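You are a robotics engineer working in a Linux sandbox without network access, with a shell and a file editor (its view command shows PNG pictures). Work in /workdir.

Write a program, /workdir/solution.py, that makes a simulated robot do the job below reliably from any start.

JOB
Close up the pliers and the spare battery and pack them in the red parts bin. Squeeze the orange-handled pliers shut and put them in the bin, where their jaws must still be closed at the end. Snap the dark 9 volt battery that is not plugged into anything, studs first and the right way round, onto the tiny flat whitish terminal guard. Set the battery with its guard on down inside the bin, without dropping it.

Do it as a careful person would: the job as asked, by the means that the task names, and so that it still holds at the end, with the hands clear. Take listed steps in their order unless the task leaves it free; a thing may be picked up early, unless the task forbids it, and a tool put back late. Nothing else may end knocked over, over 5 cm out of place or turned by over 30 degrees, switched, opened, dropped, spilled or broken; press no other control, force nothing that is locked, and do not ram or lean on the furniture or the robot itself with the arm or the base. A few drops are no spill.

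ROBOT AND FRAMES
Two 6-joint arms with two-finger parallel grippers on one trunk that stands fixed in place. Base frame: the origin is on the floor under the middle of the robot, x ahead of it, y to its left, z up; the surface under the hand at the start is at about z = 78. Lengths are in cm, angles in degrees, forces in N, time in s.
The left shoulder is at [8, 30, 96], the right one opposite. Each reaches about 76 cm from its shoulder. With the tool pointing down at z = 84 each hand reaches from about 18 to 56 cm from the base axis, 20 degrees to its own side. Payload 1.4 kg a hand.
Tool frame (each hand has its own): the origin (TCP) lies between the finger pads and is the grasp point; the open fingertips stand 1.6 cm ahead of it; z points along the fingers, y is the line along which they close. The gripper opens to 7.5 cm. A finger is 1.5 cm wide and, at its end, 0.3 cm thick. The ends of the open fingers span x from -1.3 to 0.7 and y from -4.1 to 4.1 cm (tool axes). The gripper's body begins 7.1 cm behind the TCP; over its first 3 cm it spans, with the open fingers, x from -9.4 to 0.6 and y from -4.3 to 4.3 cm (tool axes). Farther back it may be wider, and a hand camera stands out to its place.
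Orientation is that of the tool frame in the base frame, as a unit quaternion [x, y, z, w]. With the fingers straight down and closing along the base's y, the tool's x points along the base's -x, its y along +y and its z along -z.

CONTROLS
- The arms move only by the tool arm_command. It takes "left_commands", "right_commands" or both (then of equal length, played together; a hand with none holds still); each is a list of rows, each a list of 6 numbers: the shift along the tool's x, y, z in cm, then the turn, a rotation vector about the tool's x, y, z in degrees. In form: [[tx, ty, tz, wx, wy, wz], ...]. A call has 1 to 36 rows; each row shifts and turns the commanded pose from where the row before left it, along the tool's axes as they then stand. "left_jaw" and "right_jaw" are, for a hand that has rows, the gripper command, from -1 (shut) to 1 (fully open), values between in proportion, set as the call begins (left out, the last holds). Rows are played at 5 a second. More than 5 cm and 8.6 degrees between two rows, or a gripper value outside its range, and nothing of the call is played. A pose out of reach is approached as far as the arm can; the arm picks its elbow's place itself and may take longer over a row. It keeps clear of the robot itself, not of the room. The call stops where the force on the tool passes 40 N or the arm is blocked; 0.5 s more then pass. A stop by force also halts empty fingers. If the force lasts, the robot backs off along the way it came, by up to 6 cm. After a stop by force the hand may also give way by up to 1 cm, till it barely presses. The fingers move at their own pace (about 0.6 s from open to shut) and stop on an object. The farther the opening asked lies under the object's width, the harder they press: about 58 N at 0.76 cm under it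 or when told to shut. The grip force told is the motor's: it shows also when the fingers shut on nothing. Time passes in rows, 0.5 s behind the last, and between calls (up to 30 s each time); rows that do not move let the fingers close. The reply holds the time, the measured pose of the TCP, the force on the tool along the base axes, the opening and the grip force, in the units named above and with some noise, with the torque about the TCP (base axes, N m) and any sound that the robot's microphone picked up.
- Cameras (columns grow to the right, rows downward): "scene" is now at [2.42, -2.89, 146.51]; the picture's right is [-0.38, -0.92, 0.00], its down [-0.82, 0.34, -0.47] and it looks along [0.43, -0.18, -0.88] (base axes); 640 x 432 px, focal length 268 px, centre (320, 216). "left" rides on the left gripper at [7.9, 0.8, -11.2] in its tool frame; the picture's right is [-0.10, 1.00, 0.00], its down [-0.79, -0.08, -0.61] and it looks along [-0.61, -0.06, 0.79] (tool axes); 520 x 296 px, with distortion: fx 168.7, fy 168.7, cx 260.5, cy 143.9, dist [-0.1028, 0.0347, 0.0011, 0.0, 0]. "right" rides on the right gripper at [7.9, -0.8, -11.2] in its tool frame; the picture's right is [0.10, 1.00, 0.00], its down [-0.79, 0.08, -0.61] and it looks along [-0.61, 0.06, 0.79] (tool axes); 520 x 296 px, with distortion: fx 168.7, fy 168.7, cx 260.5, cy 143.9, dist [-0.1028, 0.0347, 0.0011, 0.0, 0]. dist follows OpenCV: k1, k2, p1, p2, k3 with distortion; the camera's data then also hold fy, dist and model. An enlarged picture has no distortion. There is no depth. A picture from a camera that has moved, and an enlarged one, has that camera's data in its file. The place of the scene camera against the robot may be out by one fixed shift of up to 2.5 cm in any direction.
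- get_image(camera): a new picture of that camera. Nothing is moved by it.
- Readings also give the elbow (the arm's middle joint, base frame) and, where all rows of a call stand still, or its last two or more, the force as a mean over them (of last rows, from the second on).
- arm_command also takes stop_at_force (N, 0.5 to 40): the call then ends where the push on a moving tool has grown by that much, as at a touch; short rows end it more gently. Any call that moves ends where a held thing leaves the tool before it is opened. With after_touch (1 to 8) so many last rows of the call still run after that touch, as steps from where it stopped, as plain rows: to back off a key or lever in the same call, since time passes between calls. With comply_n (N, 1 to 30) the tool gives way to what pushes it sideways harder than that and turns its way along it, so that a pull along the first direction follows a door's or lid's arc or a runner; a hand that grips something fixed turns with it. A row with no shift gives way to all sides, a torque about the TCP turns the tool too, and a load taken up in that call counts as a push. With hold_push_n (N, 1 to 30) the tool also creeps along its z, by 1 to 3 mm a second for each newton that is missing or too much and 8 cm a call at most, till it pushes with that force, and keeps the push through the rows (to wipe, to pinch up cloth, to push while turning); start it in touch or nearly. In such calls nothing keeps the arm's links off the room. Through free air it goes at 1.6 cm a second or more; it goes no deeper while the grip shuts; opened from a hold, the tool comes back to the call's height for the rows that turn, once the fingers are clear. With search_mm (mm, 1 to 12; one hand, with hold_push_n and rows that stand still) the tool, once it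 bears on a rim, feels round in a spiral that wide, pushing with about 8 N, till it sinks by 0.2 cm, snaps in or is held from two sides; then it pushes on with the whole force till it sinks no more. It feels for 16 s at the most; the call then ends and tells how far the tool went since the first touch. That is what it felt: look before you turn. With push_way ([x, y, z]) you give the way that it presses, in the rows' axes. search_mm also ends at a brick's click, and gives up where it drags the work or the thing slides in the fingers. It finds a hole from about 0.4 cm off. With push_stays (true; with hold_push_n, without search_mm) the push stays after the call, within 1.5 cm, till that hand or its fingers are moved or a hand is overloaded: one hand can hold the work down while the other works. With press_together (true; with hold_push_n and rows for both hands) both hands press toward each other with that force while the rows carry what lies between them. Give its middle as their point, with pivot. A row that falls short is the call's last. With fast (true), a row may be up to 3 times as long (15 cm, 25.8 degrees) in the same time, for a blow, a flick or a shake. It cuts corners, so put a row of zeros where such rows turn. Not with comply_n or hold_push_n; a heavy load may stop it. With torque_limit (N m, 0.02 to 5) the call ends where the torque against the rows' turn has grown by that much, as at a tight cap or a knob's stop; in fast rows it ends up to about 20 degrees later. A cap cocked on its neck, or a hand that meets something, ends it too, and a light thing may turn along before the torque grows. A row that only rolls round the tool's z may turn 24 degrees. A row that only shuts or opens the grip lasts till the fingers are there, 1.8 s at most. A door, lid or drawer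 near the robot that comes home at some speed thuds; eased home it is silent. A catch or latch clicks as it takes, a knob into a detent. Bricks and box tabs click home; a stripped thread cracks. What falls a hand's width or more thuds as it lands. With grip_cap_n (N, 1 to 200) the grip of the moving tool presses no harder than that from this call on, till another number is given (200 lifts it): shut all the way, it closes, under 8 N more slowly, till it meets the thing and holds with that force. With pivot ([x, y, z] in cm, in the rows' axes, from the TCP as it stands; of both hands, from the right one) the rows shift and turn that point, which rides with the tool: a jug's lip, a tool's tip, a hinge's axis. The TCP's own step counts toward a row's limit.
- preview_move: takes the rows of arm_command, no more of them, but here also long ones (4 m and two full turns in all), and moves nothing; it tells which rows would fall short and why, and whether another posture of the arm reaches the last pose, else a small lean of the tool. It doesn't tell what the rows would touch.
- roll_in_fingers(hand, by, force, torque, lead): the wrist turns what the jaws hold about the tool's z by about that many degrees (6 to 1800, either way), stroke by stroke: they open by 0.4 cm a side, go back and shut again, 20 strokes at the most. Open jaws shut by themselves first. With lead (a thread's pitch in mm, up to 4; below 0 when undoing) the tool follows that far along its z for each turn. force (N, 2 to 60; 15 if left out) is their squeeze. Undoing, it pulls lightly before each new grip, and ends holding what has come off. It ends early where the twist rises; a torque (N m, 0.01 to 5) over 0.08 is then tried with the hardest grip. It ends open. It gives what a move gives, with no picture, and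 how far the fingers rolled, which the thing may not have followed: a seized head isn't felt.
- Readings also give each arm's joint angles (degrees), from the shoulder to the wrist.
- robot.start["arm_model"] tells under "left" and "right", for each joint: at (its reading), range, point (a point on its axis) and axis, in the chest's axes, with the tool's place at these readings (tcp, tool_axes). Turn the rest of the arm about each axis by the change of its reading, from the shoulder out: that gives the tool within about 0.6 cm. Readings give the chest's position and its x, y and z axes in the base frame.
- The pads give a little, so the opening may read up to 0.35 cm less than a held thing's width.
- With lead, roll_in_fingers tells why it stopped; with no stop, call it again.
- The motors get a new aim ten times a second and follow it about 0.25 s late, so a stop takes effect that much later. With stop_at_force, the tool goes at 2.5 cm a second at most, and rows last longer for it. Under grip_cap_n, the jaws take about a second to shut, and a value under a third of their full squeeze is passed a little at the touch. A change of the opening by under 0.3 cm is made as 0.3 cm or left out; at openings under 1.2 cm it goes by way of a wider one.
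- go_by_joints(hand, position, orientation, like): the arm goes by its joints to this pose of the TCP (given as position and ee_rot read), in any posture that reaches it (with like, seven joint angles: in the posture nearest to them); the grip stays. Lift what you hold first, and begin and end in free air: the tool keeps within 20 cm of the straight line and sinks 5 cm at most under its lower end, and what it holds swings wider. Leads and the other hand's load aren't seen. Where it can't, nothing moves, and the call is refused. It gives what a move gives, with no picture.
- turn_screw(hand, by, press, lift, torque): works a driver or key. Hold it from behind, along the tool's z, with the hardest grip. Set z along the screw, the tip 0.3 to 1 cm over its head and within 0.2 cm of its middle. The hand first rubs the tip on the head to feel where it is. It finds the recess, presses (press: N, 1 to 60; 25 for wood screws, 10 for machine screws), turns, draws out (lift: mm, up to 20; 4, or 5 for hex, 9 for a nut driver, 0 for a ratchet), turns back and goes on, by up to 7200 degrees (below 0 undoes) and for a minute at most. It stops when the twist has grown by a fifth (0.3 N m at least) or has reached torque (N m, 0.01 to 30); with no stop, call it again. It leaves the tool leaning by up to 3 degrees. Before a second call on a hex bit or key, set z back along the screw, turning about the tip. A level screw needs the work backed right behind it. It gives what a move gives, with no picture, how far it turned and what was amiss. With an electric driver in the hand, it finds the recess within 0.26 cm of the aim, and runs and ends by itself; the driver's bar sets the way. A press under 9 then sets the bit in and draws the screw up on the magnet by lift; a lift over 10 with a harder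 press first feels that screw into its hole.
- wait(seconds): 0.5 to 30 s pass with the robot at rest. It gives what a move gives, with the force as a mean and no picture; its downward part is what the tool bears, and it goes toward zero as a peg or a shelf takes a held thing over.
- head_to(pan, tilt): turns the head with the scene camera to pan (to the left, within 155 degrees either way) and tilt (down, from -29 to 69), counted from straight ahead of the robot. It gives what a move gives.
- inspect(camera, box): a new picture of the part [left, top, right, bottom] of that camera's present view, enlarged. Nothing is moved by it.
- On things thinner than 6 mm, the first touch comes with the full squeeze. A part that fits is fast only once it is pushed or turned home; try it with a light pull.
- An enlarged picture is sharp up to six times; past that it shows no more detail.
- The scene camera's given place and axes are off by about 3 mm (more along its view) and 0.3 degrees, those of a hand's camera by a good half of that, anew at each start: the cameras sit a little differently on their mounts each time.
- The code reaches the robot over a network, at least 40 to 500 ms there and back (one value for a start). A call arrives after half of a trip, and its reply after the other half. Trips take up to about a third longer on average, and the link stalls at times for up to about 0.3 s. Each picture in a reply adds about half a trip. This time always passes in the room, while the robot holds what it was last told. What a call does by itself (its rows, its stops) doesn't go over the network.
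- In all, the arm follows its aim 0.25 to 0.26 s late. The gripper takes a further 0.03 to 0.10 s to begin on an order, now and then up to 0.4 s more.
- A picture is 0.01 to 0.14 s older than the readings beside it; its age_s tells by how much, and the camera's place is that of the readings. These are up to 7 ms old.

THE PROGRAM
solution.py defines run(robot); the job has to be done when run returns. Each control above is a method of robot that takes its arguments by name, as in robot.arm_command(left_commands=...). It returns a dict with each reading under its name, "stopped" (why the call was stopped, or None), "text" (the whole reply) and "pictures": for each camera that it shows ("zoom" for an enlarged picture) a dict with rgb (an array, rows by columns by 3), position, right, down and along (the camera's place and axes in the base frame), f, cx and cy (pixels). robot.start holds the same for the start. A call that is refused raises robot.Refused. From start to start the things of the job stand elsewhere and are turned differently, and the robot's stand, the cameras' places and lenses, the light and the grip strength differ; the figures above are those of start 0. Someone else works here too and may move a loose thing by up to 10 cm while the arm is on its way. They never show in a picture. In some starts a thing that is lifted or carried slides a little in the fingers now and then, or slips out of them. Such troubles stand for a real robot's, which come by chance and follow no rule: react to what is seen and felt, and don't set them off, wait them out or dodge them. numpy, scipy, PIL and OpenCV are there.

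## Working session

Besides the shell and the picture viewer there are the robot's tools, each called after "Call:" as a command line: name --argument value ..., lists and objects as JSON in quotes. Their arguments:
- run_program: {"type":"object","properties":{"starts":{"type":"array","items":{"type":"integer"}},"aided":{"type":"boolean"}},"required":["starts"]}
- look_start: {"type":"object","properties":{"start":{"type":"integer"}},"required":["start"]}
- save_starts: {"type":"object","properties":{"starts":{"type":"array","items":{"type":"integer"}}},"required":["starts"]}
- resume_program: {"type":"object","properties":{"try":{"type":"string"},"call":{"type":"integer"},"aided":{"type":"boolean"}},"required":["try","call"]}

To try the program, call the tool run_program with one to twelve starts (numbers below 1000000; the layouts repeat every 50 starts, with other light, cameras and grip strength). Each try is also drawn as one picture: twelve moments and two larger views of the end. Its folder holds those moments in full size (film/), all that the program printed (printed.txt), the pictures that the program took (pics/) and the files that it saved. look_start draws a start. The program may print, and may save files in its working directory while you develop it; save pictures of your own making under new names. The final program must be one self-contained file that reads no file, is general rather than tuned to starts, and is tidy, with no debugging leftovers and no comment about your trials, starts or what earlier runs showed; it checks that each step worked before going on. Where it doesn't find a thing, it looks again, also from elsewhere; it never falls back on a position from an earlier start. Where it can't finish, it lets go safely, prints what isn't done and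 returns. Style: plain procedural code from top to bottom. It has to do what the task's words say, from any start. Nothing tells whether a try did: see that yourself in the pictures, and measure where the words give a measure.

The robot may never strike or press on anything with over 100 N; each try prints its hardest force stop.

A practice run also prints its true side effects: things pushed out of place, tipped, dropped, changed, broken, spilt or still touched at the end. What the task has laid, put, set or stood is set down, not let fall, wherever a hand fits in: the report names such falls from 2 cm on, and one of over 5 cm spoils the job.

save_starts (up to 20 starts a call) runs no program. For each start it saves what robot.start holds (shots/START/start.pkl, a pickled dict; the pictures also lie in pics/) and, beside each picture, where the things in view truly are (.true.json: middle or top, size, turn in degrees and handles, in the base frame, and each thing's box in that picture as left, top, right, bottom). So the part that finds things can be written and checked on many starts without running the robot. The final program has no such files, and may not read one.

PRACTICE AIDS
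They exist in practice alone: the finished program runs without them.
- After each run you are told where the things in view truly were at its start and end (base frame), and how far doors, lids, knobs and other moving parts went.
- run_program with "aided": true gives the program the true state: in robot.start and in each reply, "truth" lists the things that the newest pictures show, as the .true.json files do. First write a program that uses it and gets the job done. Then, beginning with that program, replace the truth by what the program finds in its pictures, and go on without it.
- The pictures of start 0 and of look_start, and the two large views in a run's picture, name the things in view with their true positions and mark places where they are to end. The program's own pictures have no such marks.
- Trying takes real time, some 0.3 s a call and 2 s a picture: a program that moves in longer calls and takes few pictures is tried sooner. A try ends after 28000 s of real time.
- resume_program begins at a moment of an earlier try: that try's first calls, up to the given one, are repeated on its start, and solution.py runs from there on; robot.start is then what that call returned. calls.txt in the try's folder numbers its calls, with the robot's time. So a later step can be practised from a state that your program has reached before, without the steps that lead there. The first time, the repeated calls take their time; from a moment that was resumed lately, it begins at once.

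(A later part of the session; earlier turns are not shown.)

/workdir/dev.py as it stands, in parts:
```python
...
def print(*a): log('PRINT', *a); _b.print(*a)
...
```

View /workdir/runs/043_start121/film.png

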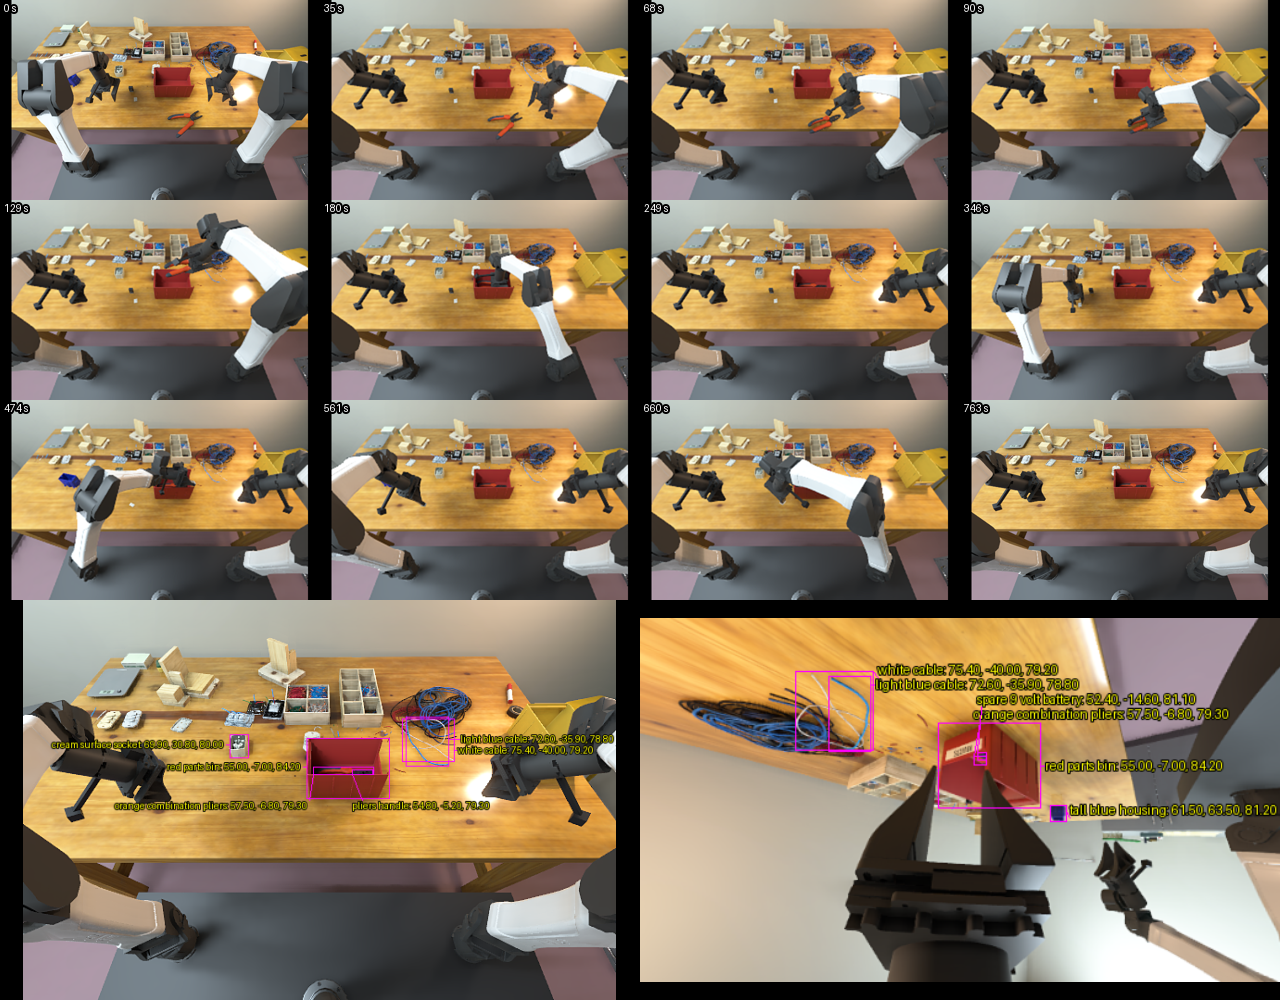

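Call:
run_program --starts '[40,41,42,43,44,45,46,47,48,49]'

```text
start 40: the program ran to its end; ended at 397 s after 347 calls; force stops 0; side effects: none; picture: runs/044_start40/film.png
truly, at the start (base frame, cm): pliers handle middle [27.8, -12.7, 78.9], turned to 30.0 degrees (shut 0.0, open 30.0); orange combination pliers middle [33.3, -12.7, 78.9], turned -84.0 degrees; battery terminal guard middle [39.7, 17.0, 78.3], turned -169.0 degrees; spare 9 volt battery middle [53.0, 20.0, 80.3], turned -90.0 degrees; short red wire middle [59.5, -26.6, 78.2], turned -116.0 degrees; red parts bin middle [55.2, -5.9, 84.2], turned 175.0 degrees; cream surface socket middle [69.9, 30.8, 80.0], turned -84.0 degrees; light blue cable middle [72.6, -35.9, 78.8]; white cable middle [75.4, -40.0, 79.2]; clear-handled screwdriver middle [73.4, -5.5, 78.8], turned 17.0 degrees; white switch third rocker middle [70.0, 4.2, 80.4], turned to 7.0 degrees (shut -7.0, open 7.0); tall blue housing middle [61.5, 63.5, 81.2], turned -104.0 degrees; white switch second rocker middle [71.9, 4.1, 80.4], turned to 7.0 degrees (shut -7.0, open 7.0); white triple switch middle [71.9, 4.1, 79.2], turned -93.0 degrees; dark blue cable middle [80.2, -41.0, 78.3]; white switch first rocker middle [73.9, 4.0, 80.4], turned to -7.0 degrees (shut -7.0, open 7.0)
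truly, at the end (base frame, cm): pliers handle middle [54.8, -4.9, 79.3], turned to 0.0 degrees (shut 0.0, open 30.0); orange combination pliers middle [57.4, -6.6, 79.3], turned -84.0 degrees; battery terminal guard middle [50.7, -8.5, 78.7], turned -81.0 degrees; cream surface socket middle [69.9, 30.8, 80.0], turned -84.0 degrees; tall blue housing middle [61.5, 63.5, 81.2], turned -104.0 degrees; red parts bin middle [55.2, -5.9, 84.2], turned 175.0 degrees; light blue cable middle [72.6, -35.9, 78.8]; white cable middle [75.4, -40.0, 79.2]
truly, parts that move: pliers handle turns from 0 (shut) to 30 (open) degrees: 30 at the start, -0 to 30 on the way, 0 at the end; white switch third rocker turns from -7 (shut) to 7 (open) degrees: 7 at the start, 7 to 7 on the way, 7 at the end; white switch second rocker turns from -7 (shut) to 7 (open) degrees: 7 at the start, 7 to 7 on the way, 7 at the end; white switch first rocker turns from -7 (shut) to 7 (open) degrees: -7 at the start, -7 to -7 on the way, -7 at the end
Done.

start 41: the program ran to its end; ended at 544 s after 478 calls; force stops 0; side effects: none; picture: runs/044_start41/film.png
truly, at the start (base frame, cm): pliers handle middle [36.7, -10.9, 78.9], turned to 30.0 degrees (shut 0.0, open 30.0); orange combination pliers middle [41.8, -13.0, 78.9], turned -106.0 degrees; battery terminal guard middle [55.7, 16.4, 78.3], turned -151.0 degrees; spare 9 volt battery middle [63.0, 20.0, 80.3], turned -90.0 degrees; red parts bin middle [65.0, -7.0, 84.2], turned 0.0 degrees; cream surface socket middle [79.9, 30.8, 80.0], turned -84.0 degrees; light blue cable middle [82.6, -35.9, 78.8]
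truly, at the end (base frame, cm): pliers handle middle [66.0, -5.0, 79.3], turned to 0.0 degrees (shut 0.0, open 30.0); orange combination pliers middle [68.4, -7.1, 79.3], turned -92.0 degrees; spare 9 volt battery middle [62.4, -13.8, 81.2], turned 86.0 degrees
truly, parts that move: pliers handle turns from 0 (shut) to 30 (open) degrees: 30 at the start, -0 to 30 on the way, 0 at the end; white switch first rocker turns from -7 (shut) to 7 (open) degrees: -7 at the start, -7 to -7 on the way, -7 at the end; white switch second rocker turns from -7 (shut) to 7 (open) degrees: 7 at the start, 7 to 7 on the way, 7 at the end; white switch third rocker turns from -7 (shut) to 7 (open) degrees: 7 at the start, 7 to 7 on the way, 7 at the end
Trouble: the right arm is at the end of its reach.
Done.

start 42: the program ran to its end; ended at 405 s after 368 calls; force stops 0; side effects: none; picture: runs/044_start42/film.png
truly, at the start (base frame, cm): pliers handle middle [31.2, -20.9, 78.9], turned to 30.0 degrees (shut 0.0, open 30.0); orange combination pliers middle [36.6, -20.8, 78.9], turned -83.0 degrees; battery terminal guard middle [34.6, 3.9, 78.3], turned -90.0 degrees; spare 9 volt battery middle [53.0, 15.0, 80.3], turned -90.0 degrees; short red wire middle [59.5, -31.6, 78.2], turned -116.0 degrees; red parts bin middle [55.9, -7.3, 84.2], turned 180.0 degrees; cream surface socket middle [69.9, 25.8, 80.0], turned -84.0 degrees; light blue cable middle [72.6, -40.9, 78.8]; tall blue housing middle [61.5, 58.5, 81.2], turned -104.0 degrees; white cable middle [75.4, -45.0, 79.2]; white switch third rocker middle [70.0, -0.8, 80.4], turned to 7.0 degrees (shut -7.0, open 7.0); white switch second rocker middle [71.9, -0.9, 80.4], turned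 to 7.0 degrees (shut -7.0, open 7.0); white triple switch middle [71.9, -0.9, 79.2], turned -93.0 degrees
truly, at the end (base frame, cm): pliers handle middle [56.5, -6.7, 79.3], turned to -0.0 degrees (shut 0.0, open 30.0); orange combination pliers middle [59.4, -8.0, 79.3], turned -75.0 degrees; battery terminal guard middle [53.2, -10.7, 78.7], turned 90.0 degrees; short red wire middle [59.5, -31.6, 78.2], turned -116.0 degrees; spare 9 volt battery middle [53.2, -10.7, 81.1], turned 88.0 degrees; tall blue housing middle [61.5, 58.5, 81.2], turned -104.0 degrees; red parts bin middle [55.9, -7.3, 84.2], turned 179.0 degrees; cream surface socket middle [69.9, 25.8, 80.0], turned -84.0 degrees; light blue cable middle [72.6, -40.9, 78.8]; white cable middle [75.4, -45.0, 79.2]
truly, parts that move: pliers handle turns from 0 (shut) to 30 (open) degrees: 30 at the start, -0 to 30 on the way, -0 at the end; white switch third rocker turns from -7 (shut) to 7 (open) degrees: 7 at the start, 7 to 7 on the way, 7 at the end; white switch second rocker turns from -7 (shut) to 7 (open) degrees: 7 at the start, 7 to 7 on the way, 7 at the end; white switch first rocker turns from -7 (shut) to 7 (open) degrees: -7 at the start, -7 to -7 on the way, -7 at the end
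Done.

start 43: the program ran to its end; ended at 1105 s after 917 calls; force stops 0; side effects: none; picture: runs/044_start43/film.png
truly, at the start (base frame, cm): pliers handle middle [23.9, -22.8, 78.9], turned to 30.0 degrees (shut 0.0, open 30.0); orange combination pliers middle [29.0, -24.9, 78.9], turned -106.0 degrees; battery terminal guard middle [37.2, 1.5, 78.3], turned -36.0 degrees; short red wire middle [54.5, -31.6, 78.2], turned -116.0 degrees; spare 9 volt battery middle [48.0, 15.0, 80.3], turned -90.0 degrees; red parts bin middle [50.0, -12.0, 84.2], turned 0.0 degrees; cream surface socket middle [64.9, 25.8, 80.0], turned -84.0 degrees; light blue cable middle [67.6, -40.9, 78.8]; clear-handled screwdriver middle [68.4, -10.5, 78.8], turned 17.0 degrees; tall blue housing middle [56.5, 58.5, 81.2], turned -104.0 degrees; white cable middle [70.4, -45.0, 79.2]; single-stripped blue lead middle [71.2, -8.0, 78.2], turned 179.0 degrees; white switch third rocker middle [65.0, -0.8, 80.4], turned to 7.0 degrees (shut -7.0, open 7.0); white switch second rocker middle [66.9, -0.9, 80.4], turned to 7.0 degrees (shut -7.0, open 7.0); white triple switch middle [66.9, -0.9, 79.2], turned -93.0 degrees; white switch first rocker middle [68.9, -1.0, 80.4], turned to -7.0 degrees (shut -7.0, open 7.0)
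truly, at the end (base frame, cm): pliers handle middle [48.9, -10.3, 79.3], turned to -0.0 degrees (shut 0.0, open 30.0); orange combination pliers middle [51.5, -12.2, 79.3], turned -86.0 degrees; battery terminal guard middle [47.7, -21.5, 78.7], turned 80.0 degrees; spare 9 volt battery middle [47.7, -21.5, 81.1], turned 84.0 degrees; short red wire middle [54.5, -31.6, 78.2], turned -116.0 degrees; red parts bin middle [50.0, -12.0, 84.2], turned 0.0 degrees; tall blue housing middle [56.5, 58.5, 81.2], turned -104.0 degrees; light blue cable middle [67.6, -40.9, 78.8]; cream surface socket middle [64.9, 25.8, 80.0], turned -84.0 degrees; white cable middle [70.4, -45.0, 79.2]; clear-handled screwdriver middle [68.4, -10.5, 78.8], turned 17.0 degrees
truly, parts that move: pliers handle turns from 0 (shut) to 30 (open) degrees: 30 at the start, -0 to 30 on the way, -0 at the end; white switch third rocker turns from -7 (shut) to 7 (open) degrees: 7 at the start, 7 to 7 on the way, 7 at the end; white switch second rocker turns from -7 (shut) to 7 (open) degrees: 7 at the start, 7 to 7 on the way, 7 at the end; white switch first rocker turns from -7 (shut) to 7 (open) degrees: -7 at the start, -7 to -7 on the way, -7 at the end
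Trouble: the guard cannot be seen under the battery.
Trouble: the guard cannot be seen under the battery.
Trouble: the guard cannot be seen under the battery.
Trouble: the guard cannot be seen under the battery.
Trouble: the battery did not come down where it should.
Done.

start 44: the program ran to its end; ended at 610 s after 499 calls; force stops 0; side effects: none; picture: runs/044_start44/film.png
truly, at the start (base frame, cm): pliers handle middle [28.7, -3.0, 78.9], turned to 30.0 degrees (shut 0.0, open 30.0); orange combination pliers middle [33.3, -6.0, 78.9], turned -117.0 degrees; battery terminal guard middle [44.0, 6.8, 78.3], turned -107.0 degrees; spare 9 volt battery middle [53.0, 25.0, 80.3], turned -90.0 degrees; short red wire middle [59.5, -21.6, 78.2], turned -116.0 degrees; cream surface socket middle [69.9, 35.8, 80.0], turned -84.0 degrees; red parts bin middle [55.0, -2.0, 84.2], turned 0.0 degrees; light blue cable middle [72.6, -30.9, 78.8]; white cable middle [75.4, -35.0, 79.2]; white triple switch middle [71.9, 9.1, 79.2], turned -93.0 degrees; dark blue cable middle [80.2, -36.0, 78.3]; dark red cable middle [81.3, -38.9, 78.8]
truly, at the end (base frame, cm): pliers handle middle [55.4, -0.8, 79.3], turned to 0.0 degrees (shut 0.0, open 30.0); orange combination pliers middle [57.9, -2.8, 79.3], turned -89.0 degrees; battery terminal guard middle [51.7, -6.9, 78.7], turned -92.0 degrees; spare 9 volt battery middle [51.7, -6.9, 81.1], turned -91.0 degrees; cream surface socket middle [69.9, 35.8, 80.0], turned -84.0 degrees; light blue cable middle [72.6, -30.9, 78.8]; tall blue housing middle [61.5, 68.5, 81.2], turned -104.0 degrees; white cable middle [75.4, -35.0, 79.2]
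truly, parts that move: pliers handle turns from 0 (shut) to 30 (open) degrees: 30 at the start, -0 to 30 on the way, 0 at the end; white switch first rocker turns from -7 (shut) to 7 (open) degrees: -7 at the start, -7 to -7 on the way, -7 at the end; white switch second rocker turns from -7 (shut) to 7 (open) degrees: 7 at the start, 7 to 7 on the way, 7 at the end; white switch third rocker turns from -7 (shut) to 7 (open) degrees: 7 at the start, 7 to 7 on the way, 7 at the end
Trouble: the pliers cannot be seen in the expected place.
Done.

start 45: the program ran to its end; ended at 545 s after 472 calls; force stops 0; side effects: none; picture: runs/044_start45/film.png
truly, at the start (base frame, cm): pliers handle middle [29.4, -11.0, 78.9], turned to 30.0 degrees (shut 0.0, open 30.0); orange combination pliers middle [34.7, -9.7, 78.9], turned -70.0 degrees; battery terminal guard middle [36.6, 13.0, 78.3], turned -3.0 degrees; spare 9 volt battery middle [53.0, 20.0, 80.3], turned -90.0 degrees; short red wire middle [59.5, -26.6, 78.2], turned -116.0 degrees; red parts bin middle [55.0, -7.0, 84.2], turned 0.0 degrees; cream surface socket middle [69.9, 30.8, 80.0], turned -84.0 degrees; light blue cable middle [72.6, -35.9, 78.8]; white cable middle [75.4, -40.0, 79.2]; clear-handled screwdriver middle [73.4, -5.5, 78.8], turned 17.0 degrees; tall blue housing middle [61.5, 63.5, 81.2], turned -104.0 degrees; white triple switch middle [71.9, 4.1, 79.2], turned -93.0 degrees; dark blue cable middle [80.2, -41.0, 78.3]
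truly, at the end (base frame, cm): pliers handle middle [53.8, -5.3, 79.3], turned to -0.0 degrees (shut 0.0, open 30.0); orange combination pliers middle [56.4, -7.1, 79.3], turned -86.0 degrees; battery terminal guard middle [51.4, -13.8, 78.7], turned 96.0 degrees; cream surface socket middle [69.9, 30.8, 80.0], turned -84.0 degrees; tall blue housing middle [61.5, 63.5, 81.2], turned -104.0 degrees; red parts bin middle [55.0, -7.0, 84.2], turned 0.0 degrees; light blue cable middle [72.6, -35.9, 78.8]; white cable middle [75.4, -40.0, 79.2]
truly, parts that move: pliers handle turns from 0 (shut) to 30 (open) degrees: 30 at the start, -0 to 30 on the way, -0 at the end; white switch first rocker turns from -7 (shut) to 7 (open) degrees: -7 at the start, -7 to -7 on the way, -7 at the end; white switch second rocker turns from -7 (shut) to 7 (open) degrees: 7 at the start, 7 to 7 on the way, 7 at the end; white switch third rocker turns from -7 (shut) to 7 (open) degrees: 7 at the start, 7 to 7 on the way, 7 at the end
Done.

start 46: the program ran to its end; ended at 719 s after 510 calls; force stops 0; side effects: none; picture: runs/044_start46/film.png
truly, at the start (base frame, cm): pliers handle middle [36.0, -9.5, 78.9], turned to 30.0 degrees (shut 0.0, open 30.0); orange combination pliers middle [40.7, -12.3, 78.9], turned -115.0 degrees; battery terminal guard middle [44.5, 23.5, 78.3], turned 105.0 degrees; spare 9 volt battery middle [58.0, 25.0, 80.3], turned -90.0 degrees; short red wire middle [64.5, -21.6, 78.2], turned -116.0 degrees; red parts bin middle [58.9, 8.1, 84.2], turned 10.0 degrees; cream surface socket middle [74.9, 35.8, 80.0], turned -84.0 degrees; light blue cable middle [77.6, -30.9, 78.8]; white cable middle [80.4, -35.0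, 79.2]; white triple switch middle [76.9, 9.1, 79.2], turned -93.0 degrees
truly, at the end (base frame, cm): pliers handle middle [62.2, 7.7, 79.3], turned to 0.0 degrees (shut 0.0, open 30.0); orange combination pliers middle [59.6, 9.5, 79.3], turned 93.0 degrees; battery terminal guard middle [53.6, 12.1, 78.7], turned 97.0 degrees; spare 9 volt battery middle [53.6, 12.1, 81.1], turned 98.0 degrees; red parts bin middle [58.7, 8.9, 84.2], turned 11.0 degrees; cream surface socket middle [74.9, 35.8, 80.0], turned -84.0 degrees
truly, parts that move: pliers handle turns from 0 (shut) to 30 (open) degrees: 30 at the start, -0 to 30 on the way, 0 at the end; white switch first rocker turns from -7 (shut) to 7 (open) degrees: -7 at the start, -7 to -7 on the way, -7 at the end; white switch second rocker turns from -7 (shut) to 7 (open) degrees: 7 at the start, 7 to 7 on the way, 7 at the end; white switch third rocker turns from -7 (shut) to 7 (open) degrees: 7 at the start, 7 to 7 on the way, 7 at the end; earth terminal screw turns from 0 (shut) to 540 (open) degrees: 0 at the start, 0 to 0 on the way, 0 at the end; live terminal screw turns from 0 (shut) to 540 (open) degrees: 0 at the start, 0 to 0 on the way, 0 at the end; neutral terminal screw turns from 0 (shut) to 540 (open) degrees: 0 at the start, 0 to 0 on the way, 0 at the end
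Done.

start 47: the program ran to its end; ended at 545 s after 495 calls; force stops 0; side effects: none; picture: runs/044_start47/film.png
truly, at the start (base frame, cm): pliers handle middle [26.7, -12.9, 78.9], turned to 30.0 degrees (shut 0.0, open 30.0); orange combination pliers middle [31.5, -15.4, 78.9], turned -111.0 degrees; battery terminal guard middle [38.4, 11.4, 78.3], turned 58.0 degrees; spare 9 volt battery middle [48.0, 25.0, 80.3], turned -90.0 degrees; short red wire middle [54.5, -21.6, 78.2], turned -116.0 degrees; cream surface socket middle [64.9, 35.8, 80.0], turned -84.0 degrees; light blue cable middle [67.6, -30.9, 78.8]; red parts bin middle [50.0, -2.0, 84.2], turned 0.0 degrees; white cable middle [70.4, -35.0, 79.2]; white triple switch middle [66.9, 9.1, 79.2], turned -93.0 degrees; white switch first rocker middle [68.9, 9.0, 80.4], turned to -7.0 degrees (shut -7.0, open 7.0); dark blue cable middle [75.2, -36.0, 78.3]; dark red cable middle [76.3, -38.9, 78.8]; clear-handled screwdriver middle [68.4, -0.5, 78.8], turned 17.0 degrees; tall blue housing middle [56.5, 68.5, 81.2], turned -104.0 degrees; royal blue cable middle [80.2, -42.3, 80.2]
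truly, at the end (base frame, cm): pliers handle middle [48.0, -0.4, 79.3], turned to 0.0 degrees (shut 0.0, open 30.0); orange combination pliers middle [50.7, -2.1, 79.3], turned -83.0 degrees; battery terminal guard middle [46.3, -9.3, 78.7], turned -4.0 degrees; cream surface socket middle [64.9, 35.8, 80.0], turned -84.0 degrees; spare 9 volt battery middle [46.3, -9.3, 81.1], turned -3.0 degrees; light blue cable middle [67.6, -30.9, 78.8]; white cable middle [70.4, -35.0, 79.2]; tall blue housing middle [56.5, 68.5, 81.2], turned -104.0 degrees; red parts bin middle [50.0, -2.0, 84.2], turned 0.0 degrees; dark blue cable middle [75.2, -36.0, 78.3]
truly, parts that move: pliers handle turns from 0 (shut) to 30 (open) degrees: 30 at the start, -0 to 30 on the way, 0 at the end; white switch first rocker turns from -7 (shut) to 7 (open) degrees: -7 at the start, -7 to -7 on the way, -7 at the end; white switch third rocker turns from -7 (shut) to 7 (open) degrees: 7 at the start, 7 to 7 on the way, 7 at the end; white switch second rocker turns from -7 (shut) to 7 (open) degrees: 7 at the start, 7 to 7 on the way, 7 at the end
Done.

start 48: the program ran to its end; ended at 562 s after 491 calls; force stops 0; side effects: none; picture: runs/044_start48/film.png
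truly, at the start (base frame, cm): pliers handle middle [34.0, -26.7, 78.9], turned to 30.0 degrees (shut 0.0, open 30.0); orange combination pliers middle [36.0, -31.8, 78.9], turned -153.0 degrees; battery terminal guard middle [32.9, 10.2, 78.3], turned -15.0 degrees; spare 9 volt battery middle [53.0, 15.0, 80.3], turned -90.0 degrees; short red wire middle [59.5, -31.6, 78.2], turned -116.0 degrees; red parts bin middle [55.0, -12.0, 84.2], turned 0.0 degrees; cream surface socket middle [69.9, 25.8, 80.0], turned -84.0 degrees; light blue cable middle [72.6, -40.9, 78.8]; tall blue housing middle [61.5, 58.5, 81.2], turned -104.0 degrees; clear-handled screwdriver middle [73.4, -10.5, 78.8], turned 17.0 degrees; white cable middle [75.4, -45.0, 79.2]; single-stripped blue lead middle [76.2, -8.0, 78.2], turned 179.0 degrees; white switch third rocker middle [70.0, -0.8, 80.4], turned to 7.0 degrees (shut -7.0, open 7.0); white switch second rocker middle [71.9, -0.9, 80.4], turned to 7.0 degrees (shut -7.0, open 7.0); white triple switch middle [71.9, -0.9, 79.2], turned -93.0 degrees; dark blue cable middle [80.2, -46.0, 78.3]
truly, at the end (base frame, cm): pliers handle middle [55.2, -10.2, 79.3], turned to -0.0 degrees (shut 0.0, open 30.0); orange combination pliers middle [57.8, -12.0, 79.3], turned -86.0 degrees; battery terminal guard middle [51.8, -18.4, 78.7], turned 89.0 degrees; short red wire middle [59.5, -31.6, 78.2], turned -116.0 degrees; red parts bin middle [55.0, -12.0, 84.2], turned 0.0 degrees; tall blue housing middle [61.5, 58.5, 81.2], turned -104.0 degrees; cream surface socket middle [69.9, 25.8, 80.0], turned -84.0 degrees; light blue cable middle [72.6, -40.9, 78.8]; white cable middle [75.4, -45.0, 79.2]
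truly, parts that move: pliers handle turns from 0 (shut) to 30 (open) degrees: 30 at the start, -0 to 30 on the way, -0 at the end; white switch third rocker turns from -7 (shut) to 7 (open) degrees: 7 at the start, 7 to 7 on the way, 7 at the end; white switch second rocker turns from -7 (shut) to 7 (open) degrees: 7 at the start, 7 to 7 on the way, 7 at the end; white switch first rocker turns from -7 (shut) to 7 (open) degrees: -7 at the start, -7 to -7 on the way, -7 at the end
Trouble: the pliers cannot be seen in the expected place.
Done.

start 49: the program ran to its end; ended at 455 s after 416 calls; force stops 0; side effects: none; picture: runs/044_start49/film.png
truly, at the start (base frame, cm): pliers handle middle [34.2, -28.5, 78.9], turned to 30.0 degrees (shut 0.0, open 30.0); orange combination pliers middle [35.9, -33.7, 78.9], turned -156.0 degrees; battery terminal guard middle [43.6, 13.2, 78.3], turned -167.0 degrees; short red wire middle [54.5, -31.6, 78.2], turned -116.0 degrees; spare 9 volt battery middle [48.0, 15.0, 80.3], turned -90.0 degrees; red parts bin middle [50.0, -12.0, 84.2], turned 0.0 degrees; cream surface socket middle [64.9, 25.8, 80.0], turned -84.0 degrees; light blue cable middle [67.6, -40.9, 78.8]; clear-handled screwdriver middle [68.4, -10.5, 78.8], turned 17.0 degrees; tall blue housing middle [56.5, 58.5, 81.2], turned -104.0 degrees; white cable middle [70.4, -45.0, 79.2]; single-stripped blue lead middle [71.2, -8.0, 78.2], turned 179.0 degrees; white switch third rocker middle [65.0, -0.8, 80.4], turned to 7.0 degrees (shut -7.0, open 7.0); dark blue cable middle [75.2, -46.0, 78.3]; white switch second rocker middle [66.9, -0.9, 80.4], turned to 7.0 degrees (shut -7.0, open 7.0); white triple switch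 middle [66.9, -0.9, 79.2], turned -93.0 degrees
truly, at the end (base frame, cm): pliers handle middle [48.7, -10.2, 79.3], turned to 0.0 degrees (shut 0.0, open 30.0); orange combination pliers middle [51.3, -11.9, 79.3], turned -85.0 degrees; battery terminal guard middle [55.2, -22.5, 79.4], turned 0.0 degrees; short red wire middle [54.5, -31.6, 78.2], turned -116.0 degrees; spare 9 volt battery middle [55.2, -20.0, 79.3], turned 0.0 degrees; red parts bin middle [50.0, -12.0, 84.2], turned 0.0 degrees; tall blue housing middle [56.5, 58.5, 81.2], turned -104.0 degrees; cream surface socket middle [64.9, 25.8, 80.0], turned -84.0 degrees; light blue cable middle [67.6, -40.9, 78.8]; white cable middle [70.4, -45.0, 79.2]; clear-handled screwdriver middle [68.4, -10.5, 78.8], turned 17.0 degrees
truly, parts that move: pliers handle turns from 0 (shut) to 30 (open) degrees: 30 at the start, -0 to 30 on the way, 0 at the end; white switch third rocker turns from -7 (shut) to 7 (open) degrees: 7 at the start, 7 to 7 on the way, 7 at the end; white switch second rocker turns from -7 (shut) to 7 (open) degrees: 7 at the start, 7 to 7 on the way, 7 at the end; white switch first rocker turns from -7 (shut) to 7 (open) degrees: -7 at the start, -7 to -7 on the way, -7 at the end
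Done.
```

```bash
cd /workdir/runs; for s in 40 41 43 45 48 49; do echo == $s; ls 044_start$s; ls 044_start$s/pics/*.png | wc -l; ls 044_start$s/pics/*.png | tail -4; done; tail -120 044_start49/calls.txt | cut -c1-220
```

```text
== 40
calls.txt
film
film.png
pics
printed.txt
solution.py
82
044_start40/pics/381_zoom.png
044_start40/pics/382_zoom.png
044_start40/pics/383_zoom.png
044_start40/pics/386_zoom.png
== 41
calls.txt
film
film.png
pics
printed.txt
solution.py
120
044_start41/pics/517_zoom.png
044_start41/pics/518_zoom.png
044_start41/pics/519_zoom.png
044_start41/pics/524_zoom.png
== 43
calls.txt
film
film.png
pics
printed.txt
solution.py
244
044_start43/pics/969_zoom.png
044_start43/pics/970_zoom.png
044_start43/pics/971_zoom.png
044_start43/pics/976_zoom.png
== 45
calls.txt
film
film.png
pics
printed.txt
solution.py
110
044_start45/pics/504_zoom.png
044_start45/pics/512_zoom.png
044_start45/pics/513_zoom.png
044_start45/pics/518_zoom.png
== 48
calls.txt
film
film.png
pics
printed.txt
solution.py
119
044_start48/pics/533_zoom.png
044_start48/pics/534_zoom.png
044_start48/pics/535_zoom.png
044_start48/pics/538_zoom.png
== 49
calls.txt
film
film.png
pics
printed.txt
solution.py
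104
044_start49/pics/452_zoom.png
044_start49/pics/453_zoom.png
044_start49/pics/454_zoom.png
044_start49/pics/459_zoom.png
297 318.1 s arm_command
298 319.1 s arm_command
299 320.2 s wait
300 322.3 s arm_command
301 324.3 s arm_command
302 326.3 s arm_command
303 328.3 s arm_command
304 329.5 s arm_command
305 329.6 s inspect
306 329.9 s inspect
307 330.9 s arm_command
308 331.7 s arm_command
309 332.6 s arm_command
310 333.4 s arm_command
311 333.5 s inspect
312 334.4 s arm_command
313 335.2 s arm_command
314 336.0 s arm_command
315 336.9 s arm_command
316 337.6 s arm_command
317 338.4 s arm_command
318 339.2 s arm_command
319 340.0 s arm_command
320 340.8 s arm_command
321 342.8 s arm_command
322 343.8 s wait
323 344.8 s arm_command
324 345.8 s arm_command
325 346.8 s arm_command
326 347.6 s arm_command
327 347.7 s inspect
328 357.8 s arm_command
329 357.9 s inspect
330 360.1 s arm_command
331 360.2 s inspect
332 362.4 s arm_command
333 362.5 s inspect
334 364.9 s arm_command
335 365.0 s inspect
336 366.2 s arm_command
337 366.3 s inspect
338 366.6 s inspect
339 377.8 s arm_command
340 377.9 s inspect
341 380.2 s arm_command
342 380.3 s inspect
343 382.5 s arm_command
344 382.6 s inspect
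345 384.5 s arm_command
346 384.5 s inspect
347 384.8 s inspect
348 386.8 s arm_command
349 387.8 s arm_command
350 388.8 s arm_command
351 388.9 s inspect
352 390.1 s arm_command
353 391.1 s arm_command
354 392.1 s arm_command
355 392.2 s inspect
356 393.3 s arm_command
357 394.5 s arm_command
358 395.5 s arm_command
359 395.6 s inspect
360 396.8 s arm_command
361 397.8 s arm_command
362 398.9 s arm_command
363 399.0 s inspect
364 399.3 s inspect
365 400.2 s arm_command
366 401.0 s arm_command
367 401.8 s arm_command
368 402.6 s arm_command
369 403.4 s arm_command
370 404.1 s arm_command
371 404.9 s arm_command
372 405.8 s arm_command
373 406.6 s arm_command
374 407.3 s arm_command
375 408.2 s arm_command
376 409.0 s arm_command
377 409.8 s arm_command
378 410.6 s arm_command
379 411.4 s arm_command
380 412.1 s arm_command
381 412.9 s arm_command
382 413.8 s arm_command
383 414.5 s arm_command
384 415.5 s arm_command
385 416.6 s wait
386 417.6 s arm_command
387 418.6 s arm_command
388 419.6 s arm_command
389 420.4 s arm_command
390 422.0 s arm_command
391 422.9 s arm_command
392 423.9 s arm_command
393 424.7 s arm_command
394 426.7 s arm_command
395 428.7 s arm_command
396 430.8 s arm_command
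397 431.5 s arm_command
398 431.6 s inspect
399 431.8 s inspect
400 432.0 s inspect
401 432.1 s inspect
402 432.5 s inspect
403 432.7 s inspect
404 433.6 s inspect
405 433.9 s inspect
406 437.7 s arm_command
407 439.8 s arm_command
408 440.6 s arm_command
409 440.7 s inspect
410 441.0 s inspect
411 441.2 s inspect
412 441.6 s inspect
413 452.1 s arm_command
414 454.1 s arm_command
415 454.9 s arm_command
416 455.1 s inspect
```

View /workdir/runs/044_start49/film.png

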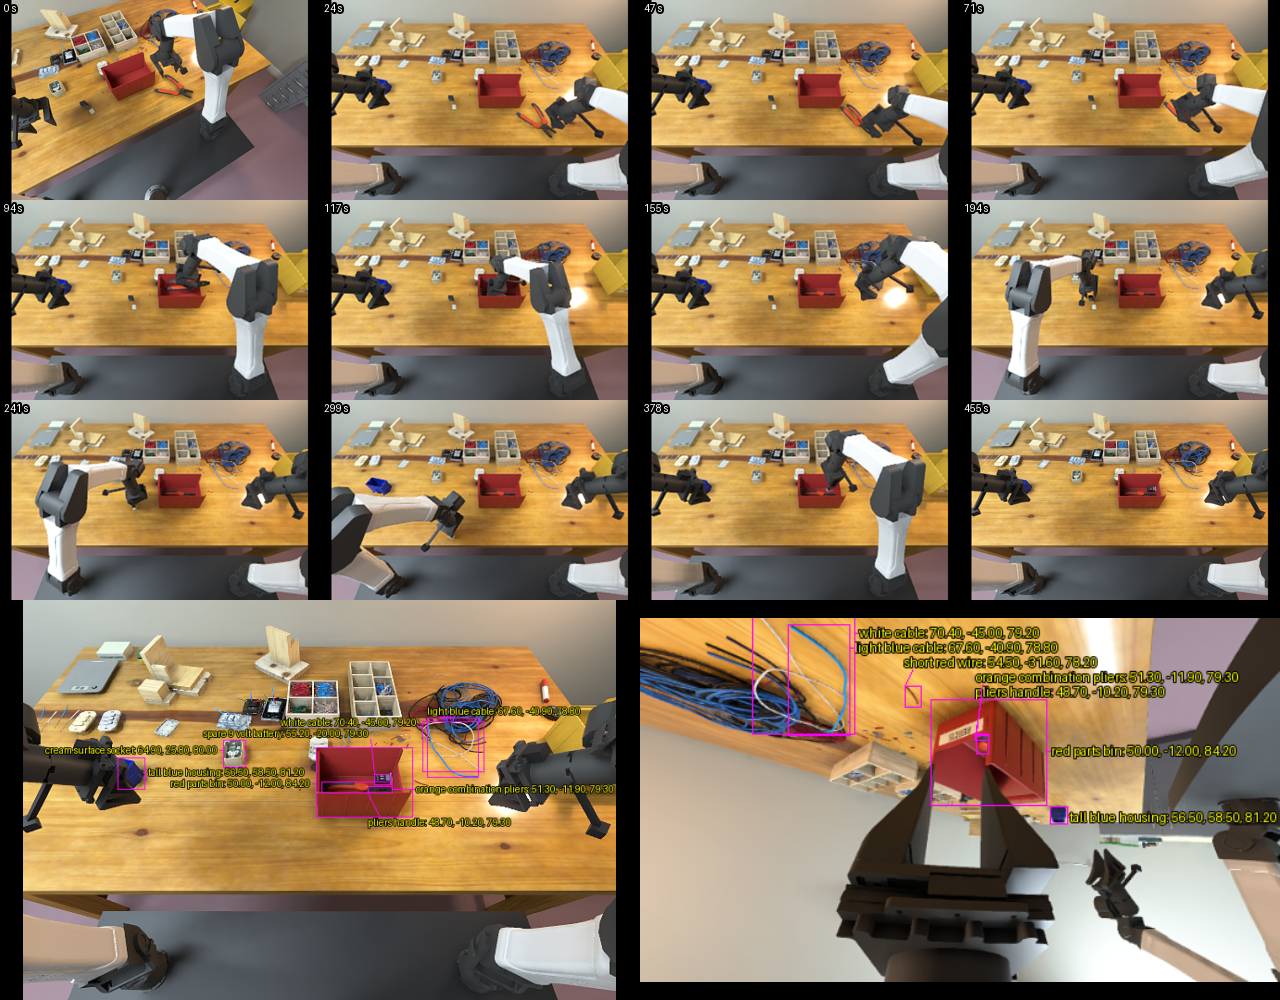

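```bash
cd /workdir && cat > sheet.py <<'EOF'
import sys,glob,cv2,numpy as np
def sheet(files,out,w=426,cols=4):
    ims=[]
    for f in files:
        im=cv2.imread(f); im=cv2.resize(im,(w,int(w*0.62)))
        cv2.putText(im,'/'.join(f.split('/')[-3::2]).replace('044_','').replace('_zoom.png',''),(4,16),0,0.55,(0,255,255),2)
        ims.append(im)
    while len(ims)%cols: ims.append(np.zeros_like(ims[0]))
    cv2.imwrite(out,np.vstack([np.hstack(ims[i:i+cols]) for i in range(0,len(ims),cols)]))
if __name__=='__main__':
    d,n=sys.argv[1],int(sys.argv[2])
    sheet(sorted(glob.glob(f'runs/{d}/pics/*_zoom.png'))[-n:],sys.argv[3])
EOF
python3 sheet.py 044_start49 20 /tmp/s49.png
```

```text
(no output)
```

View /tmp/s49.png

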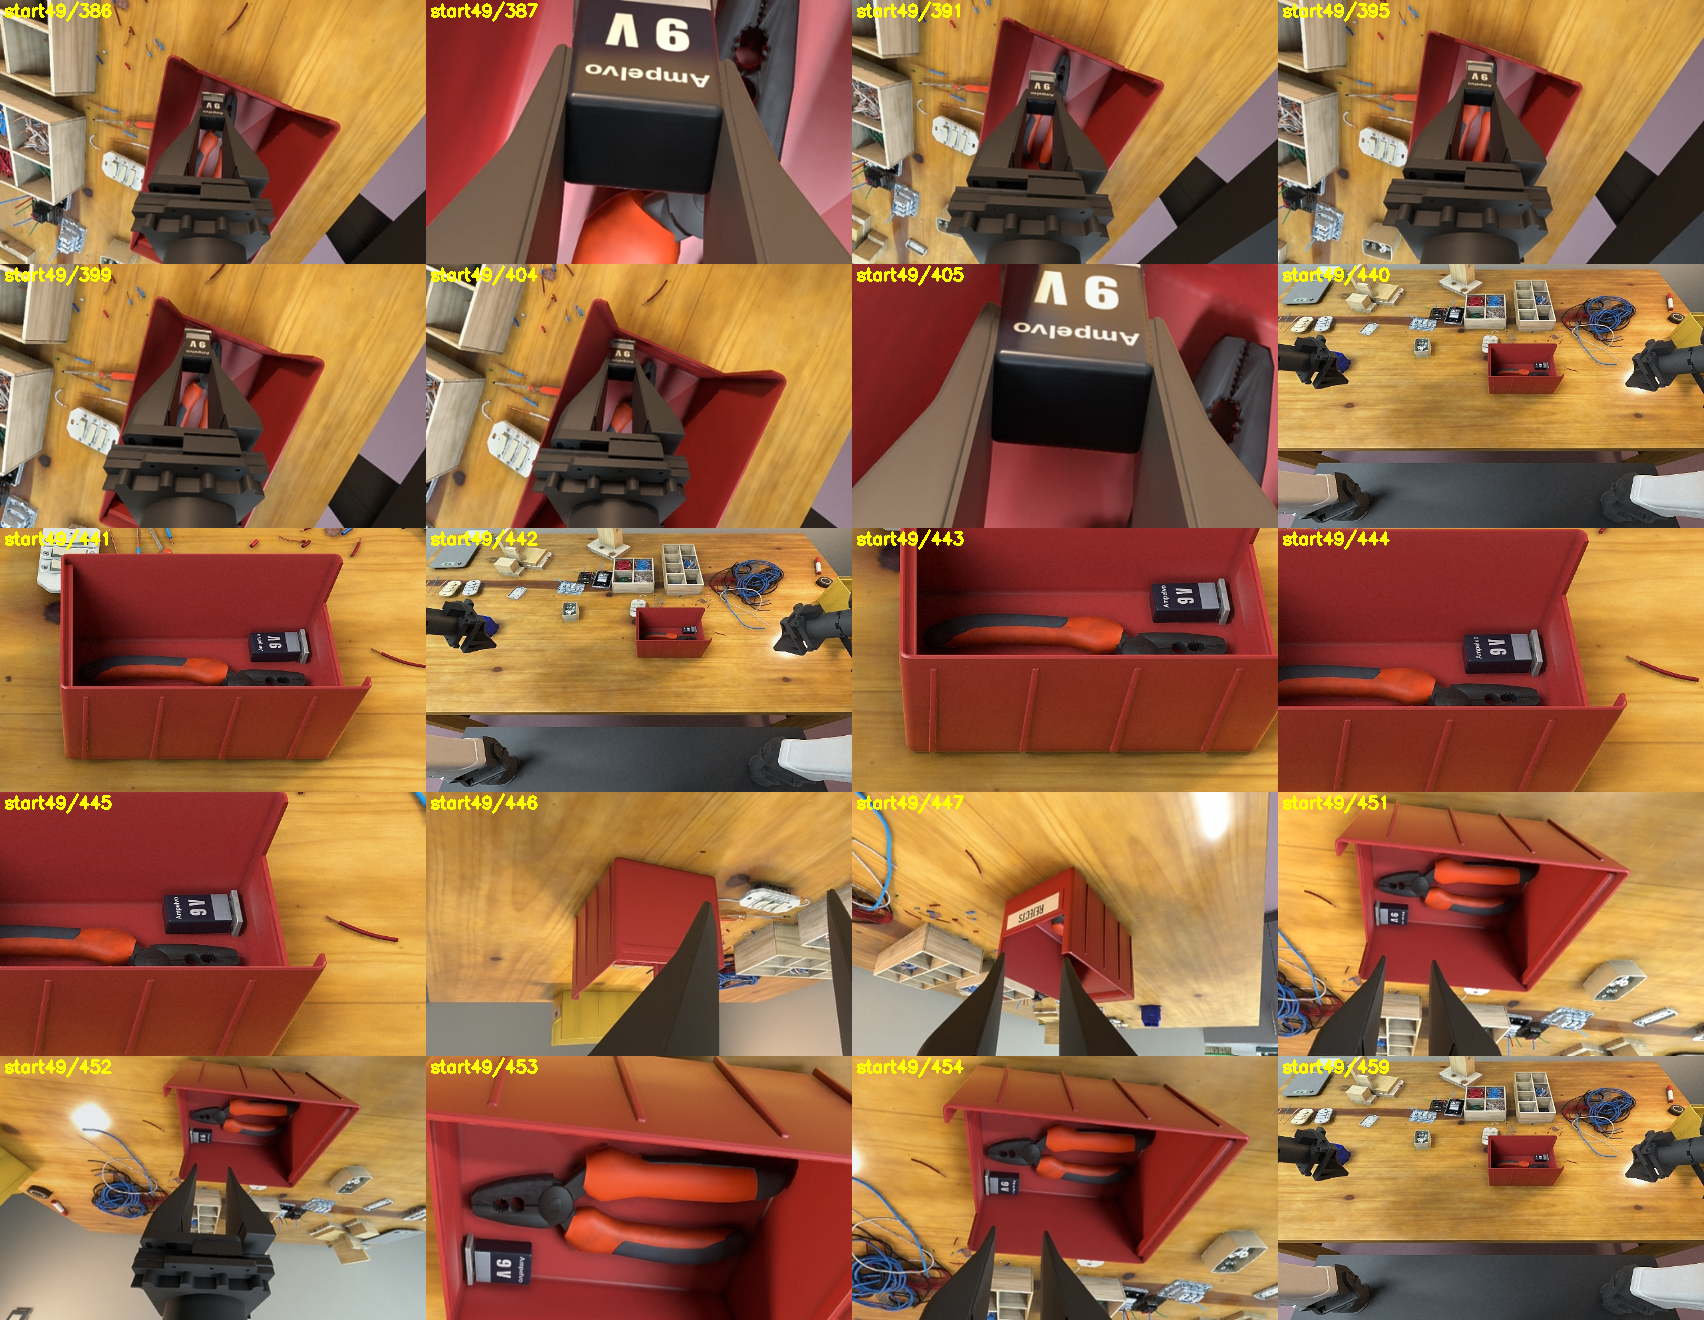

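```bash
cd /workdir && python3 - <<'EOF'
import glob
from sheet import sheet
fs=[]
for s in (40,41,45,48):
    fs+=sorted(glob.glob(f'runs/044_start{s}/pics/*_zoom.png'))[-6:-1]
sheet(fs,'/tmp/ends.png',w=400,cols=5)
EOF
```

```text
(no output)
```

View /tmp/ends.png

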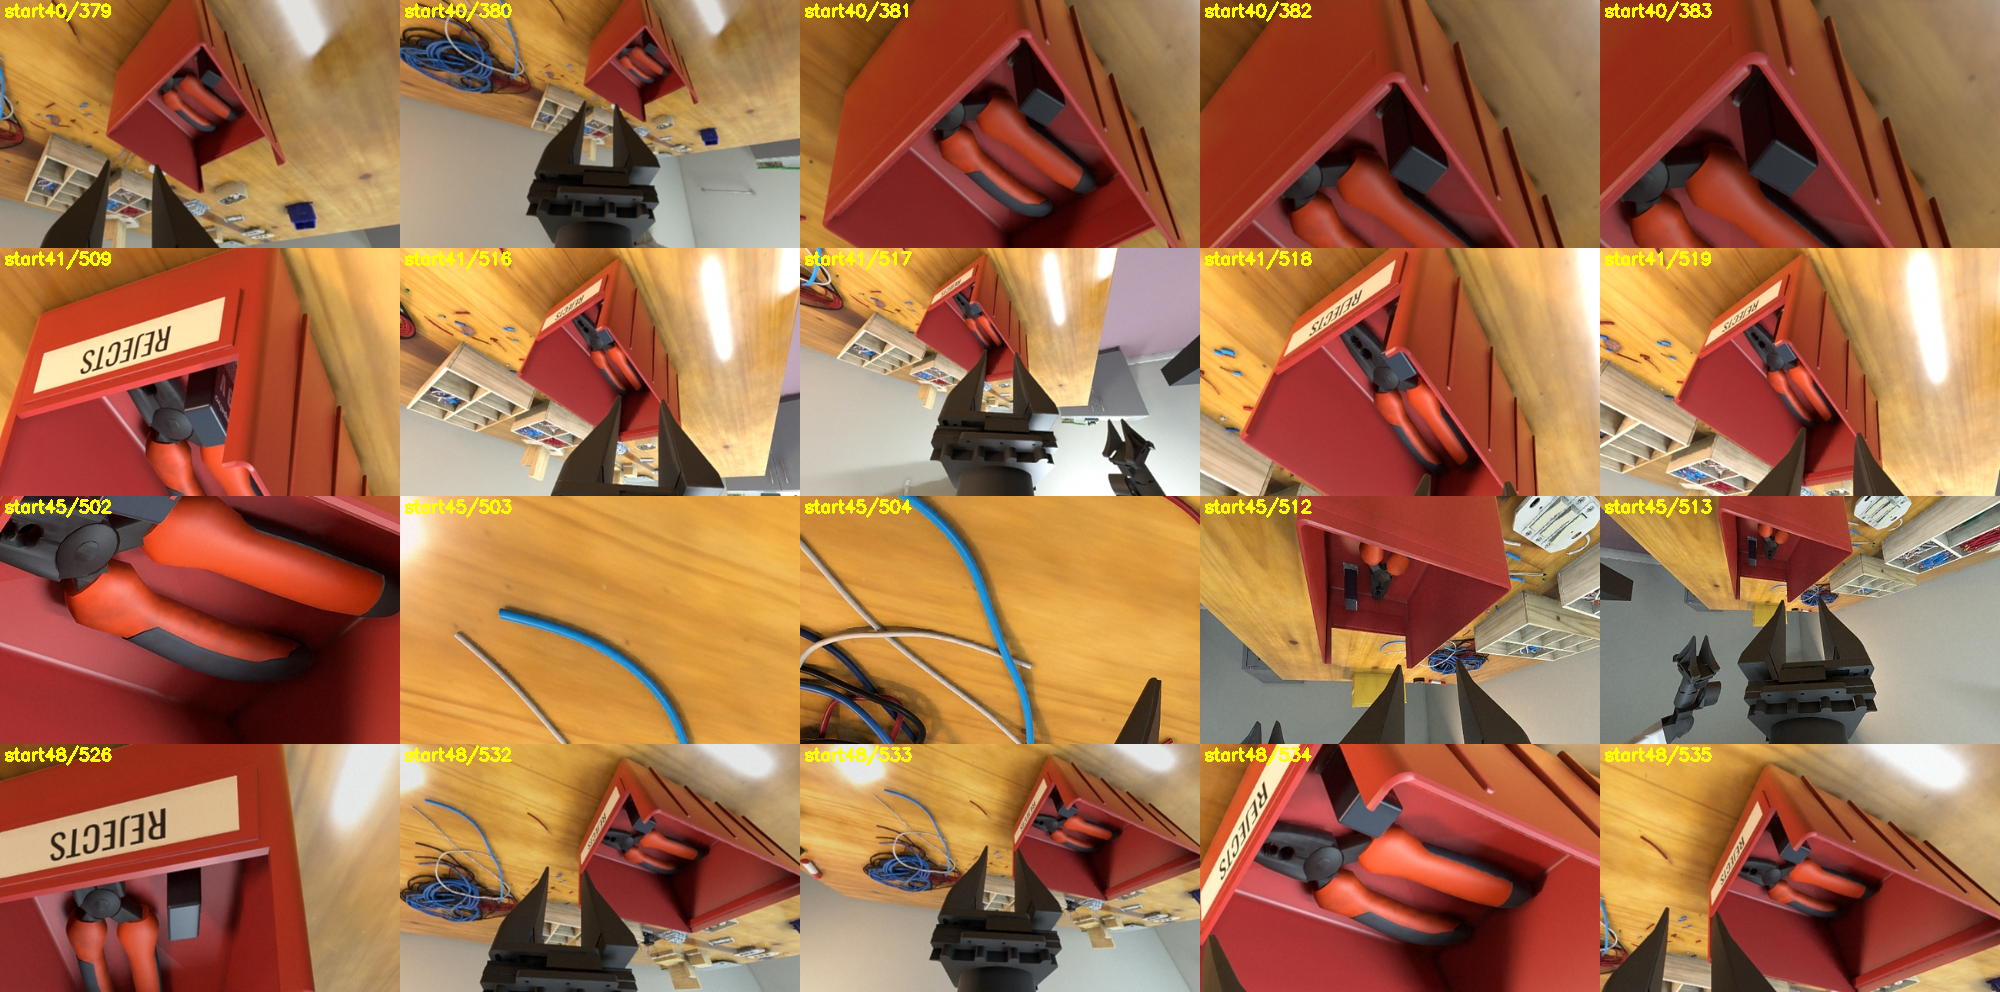

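```bash
cd /workdir && python3 - <<'EOF'
import glob
from sheet import sheet
fs=sorted(glob.glob('runs/044_start41/pics/*_zoom.png'))
sheet(fs[-62:-14:2],'/tmp/s41.png',w=330,cols=6)
fs=sorted(glob.glob('runs/044_start43/pics/*_zoom.png'))
print(len(fs))
sheet(fs[40:220:5],'/tmp/s43.png',w=330,cols=6)
EOF
```

```text
240
```

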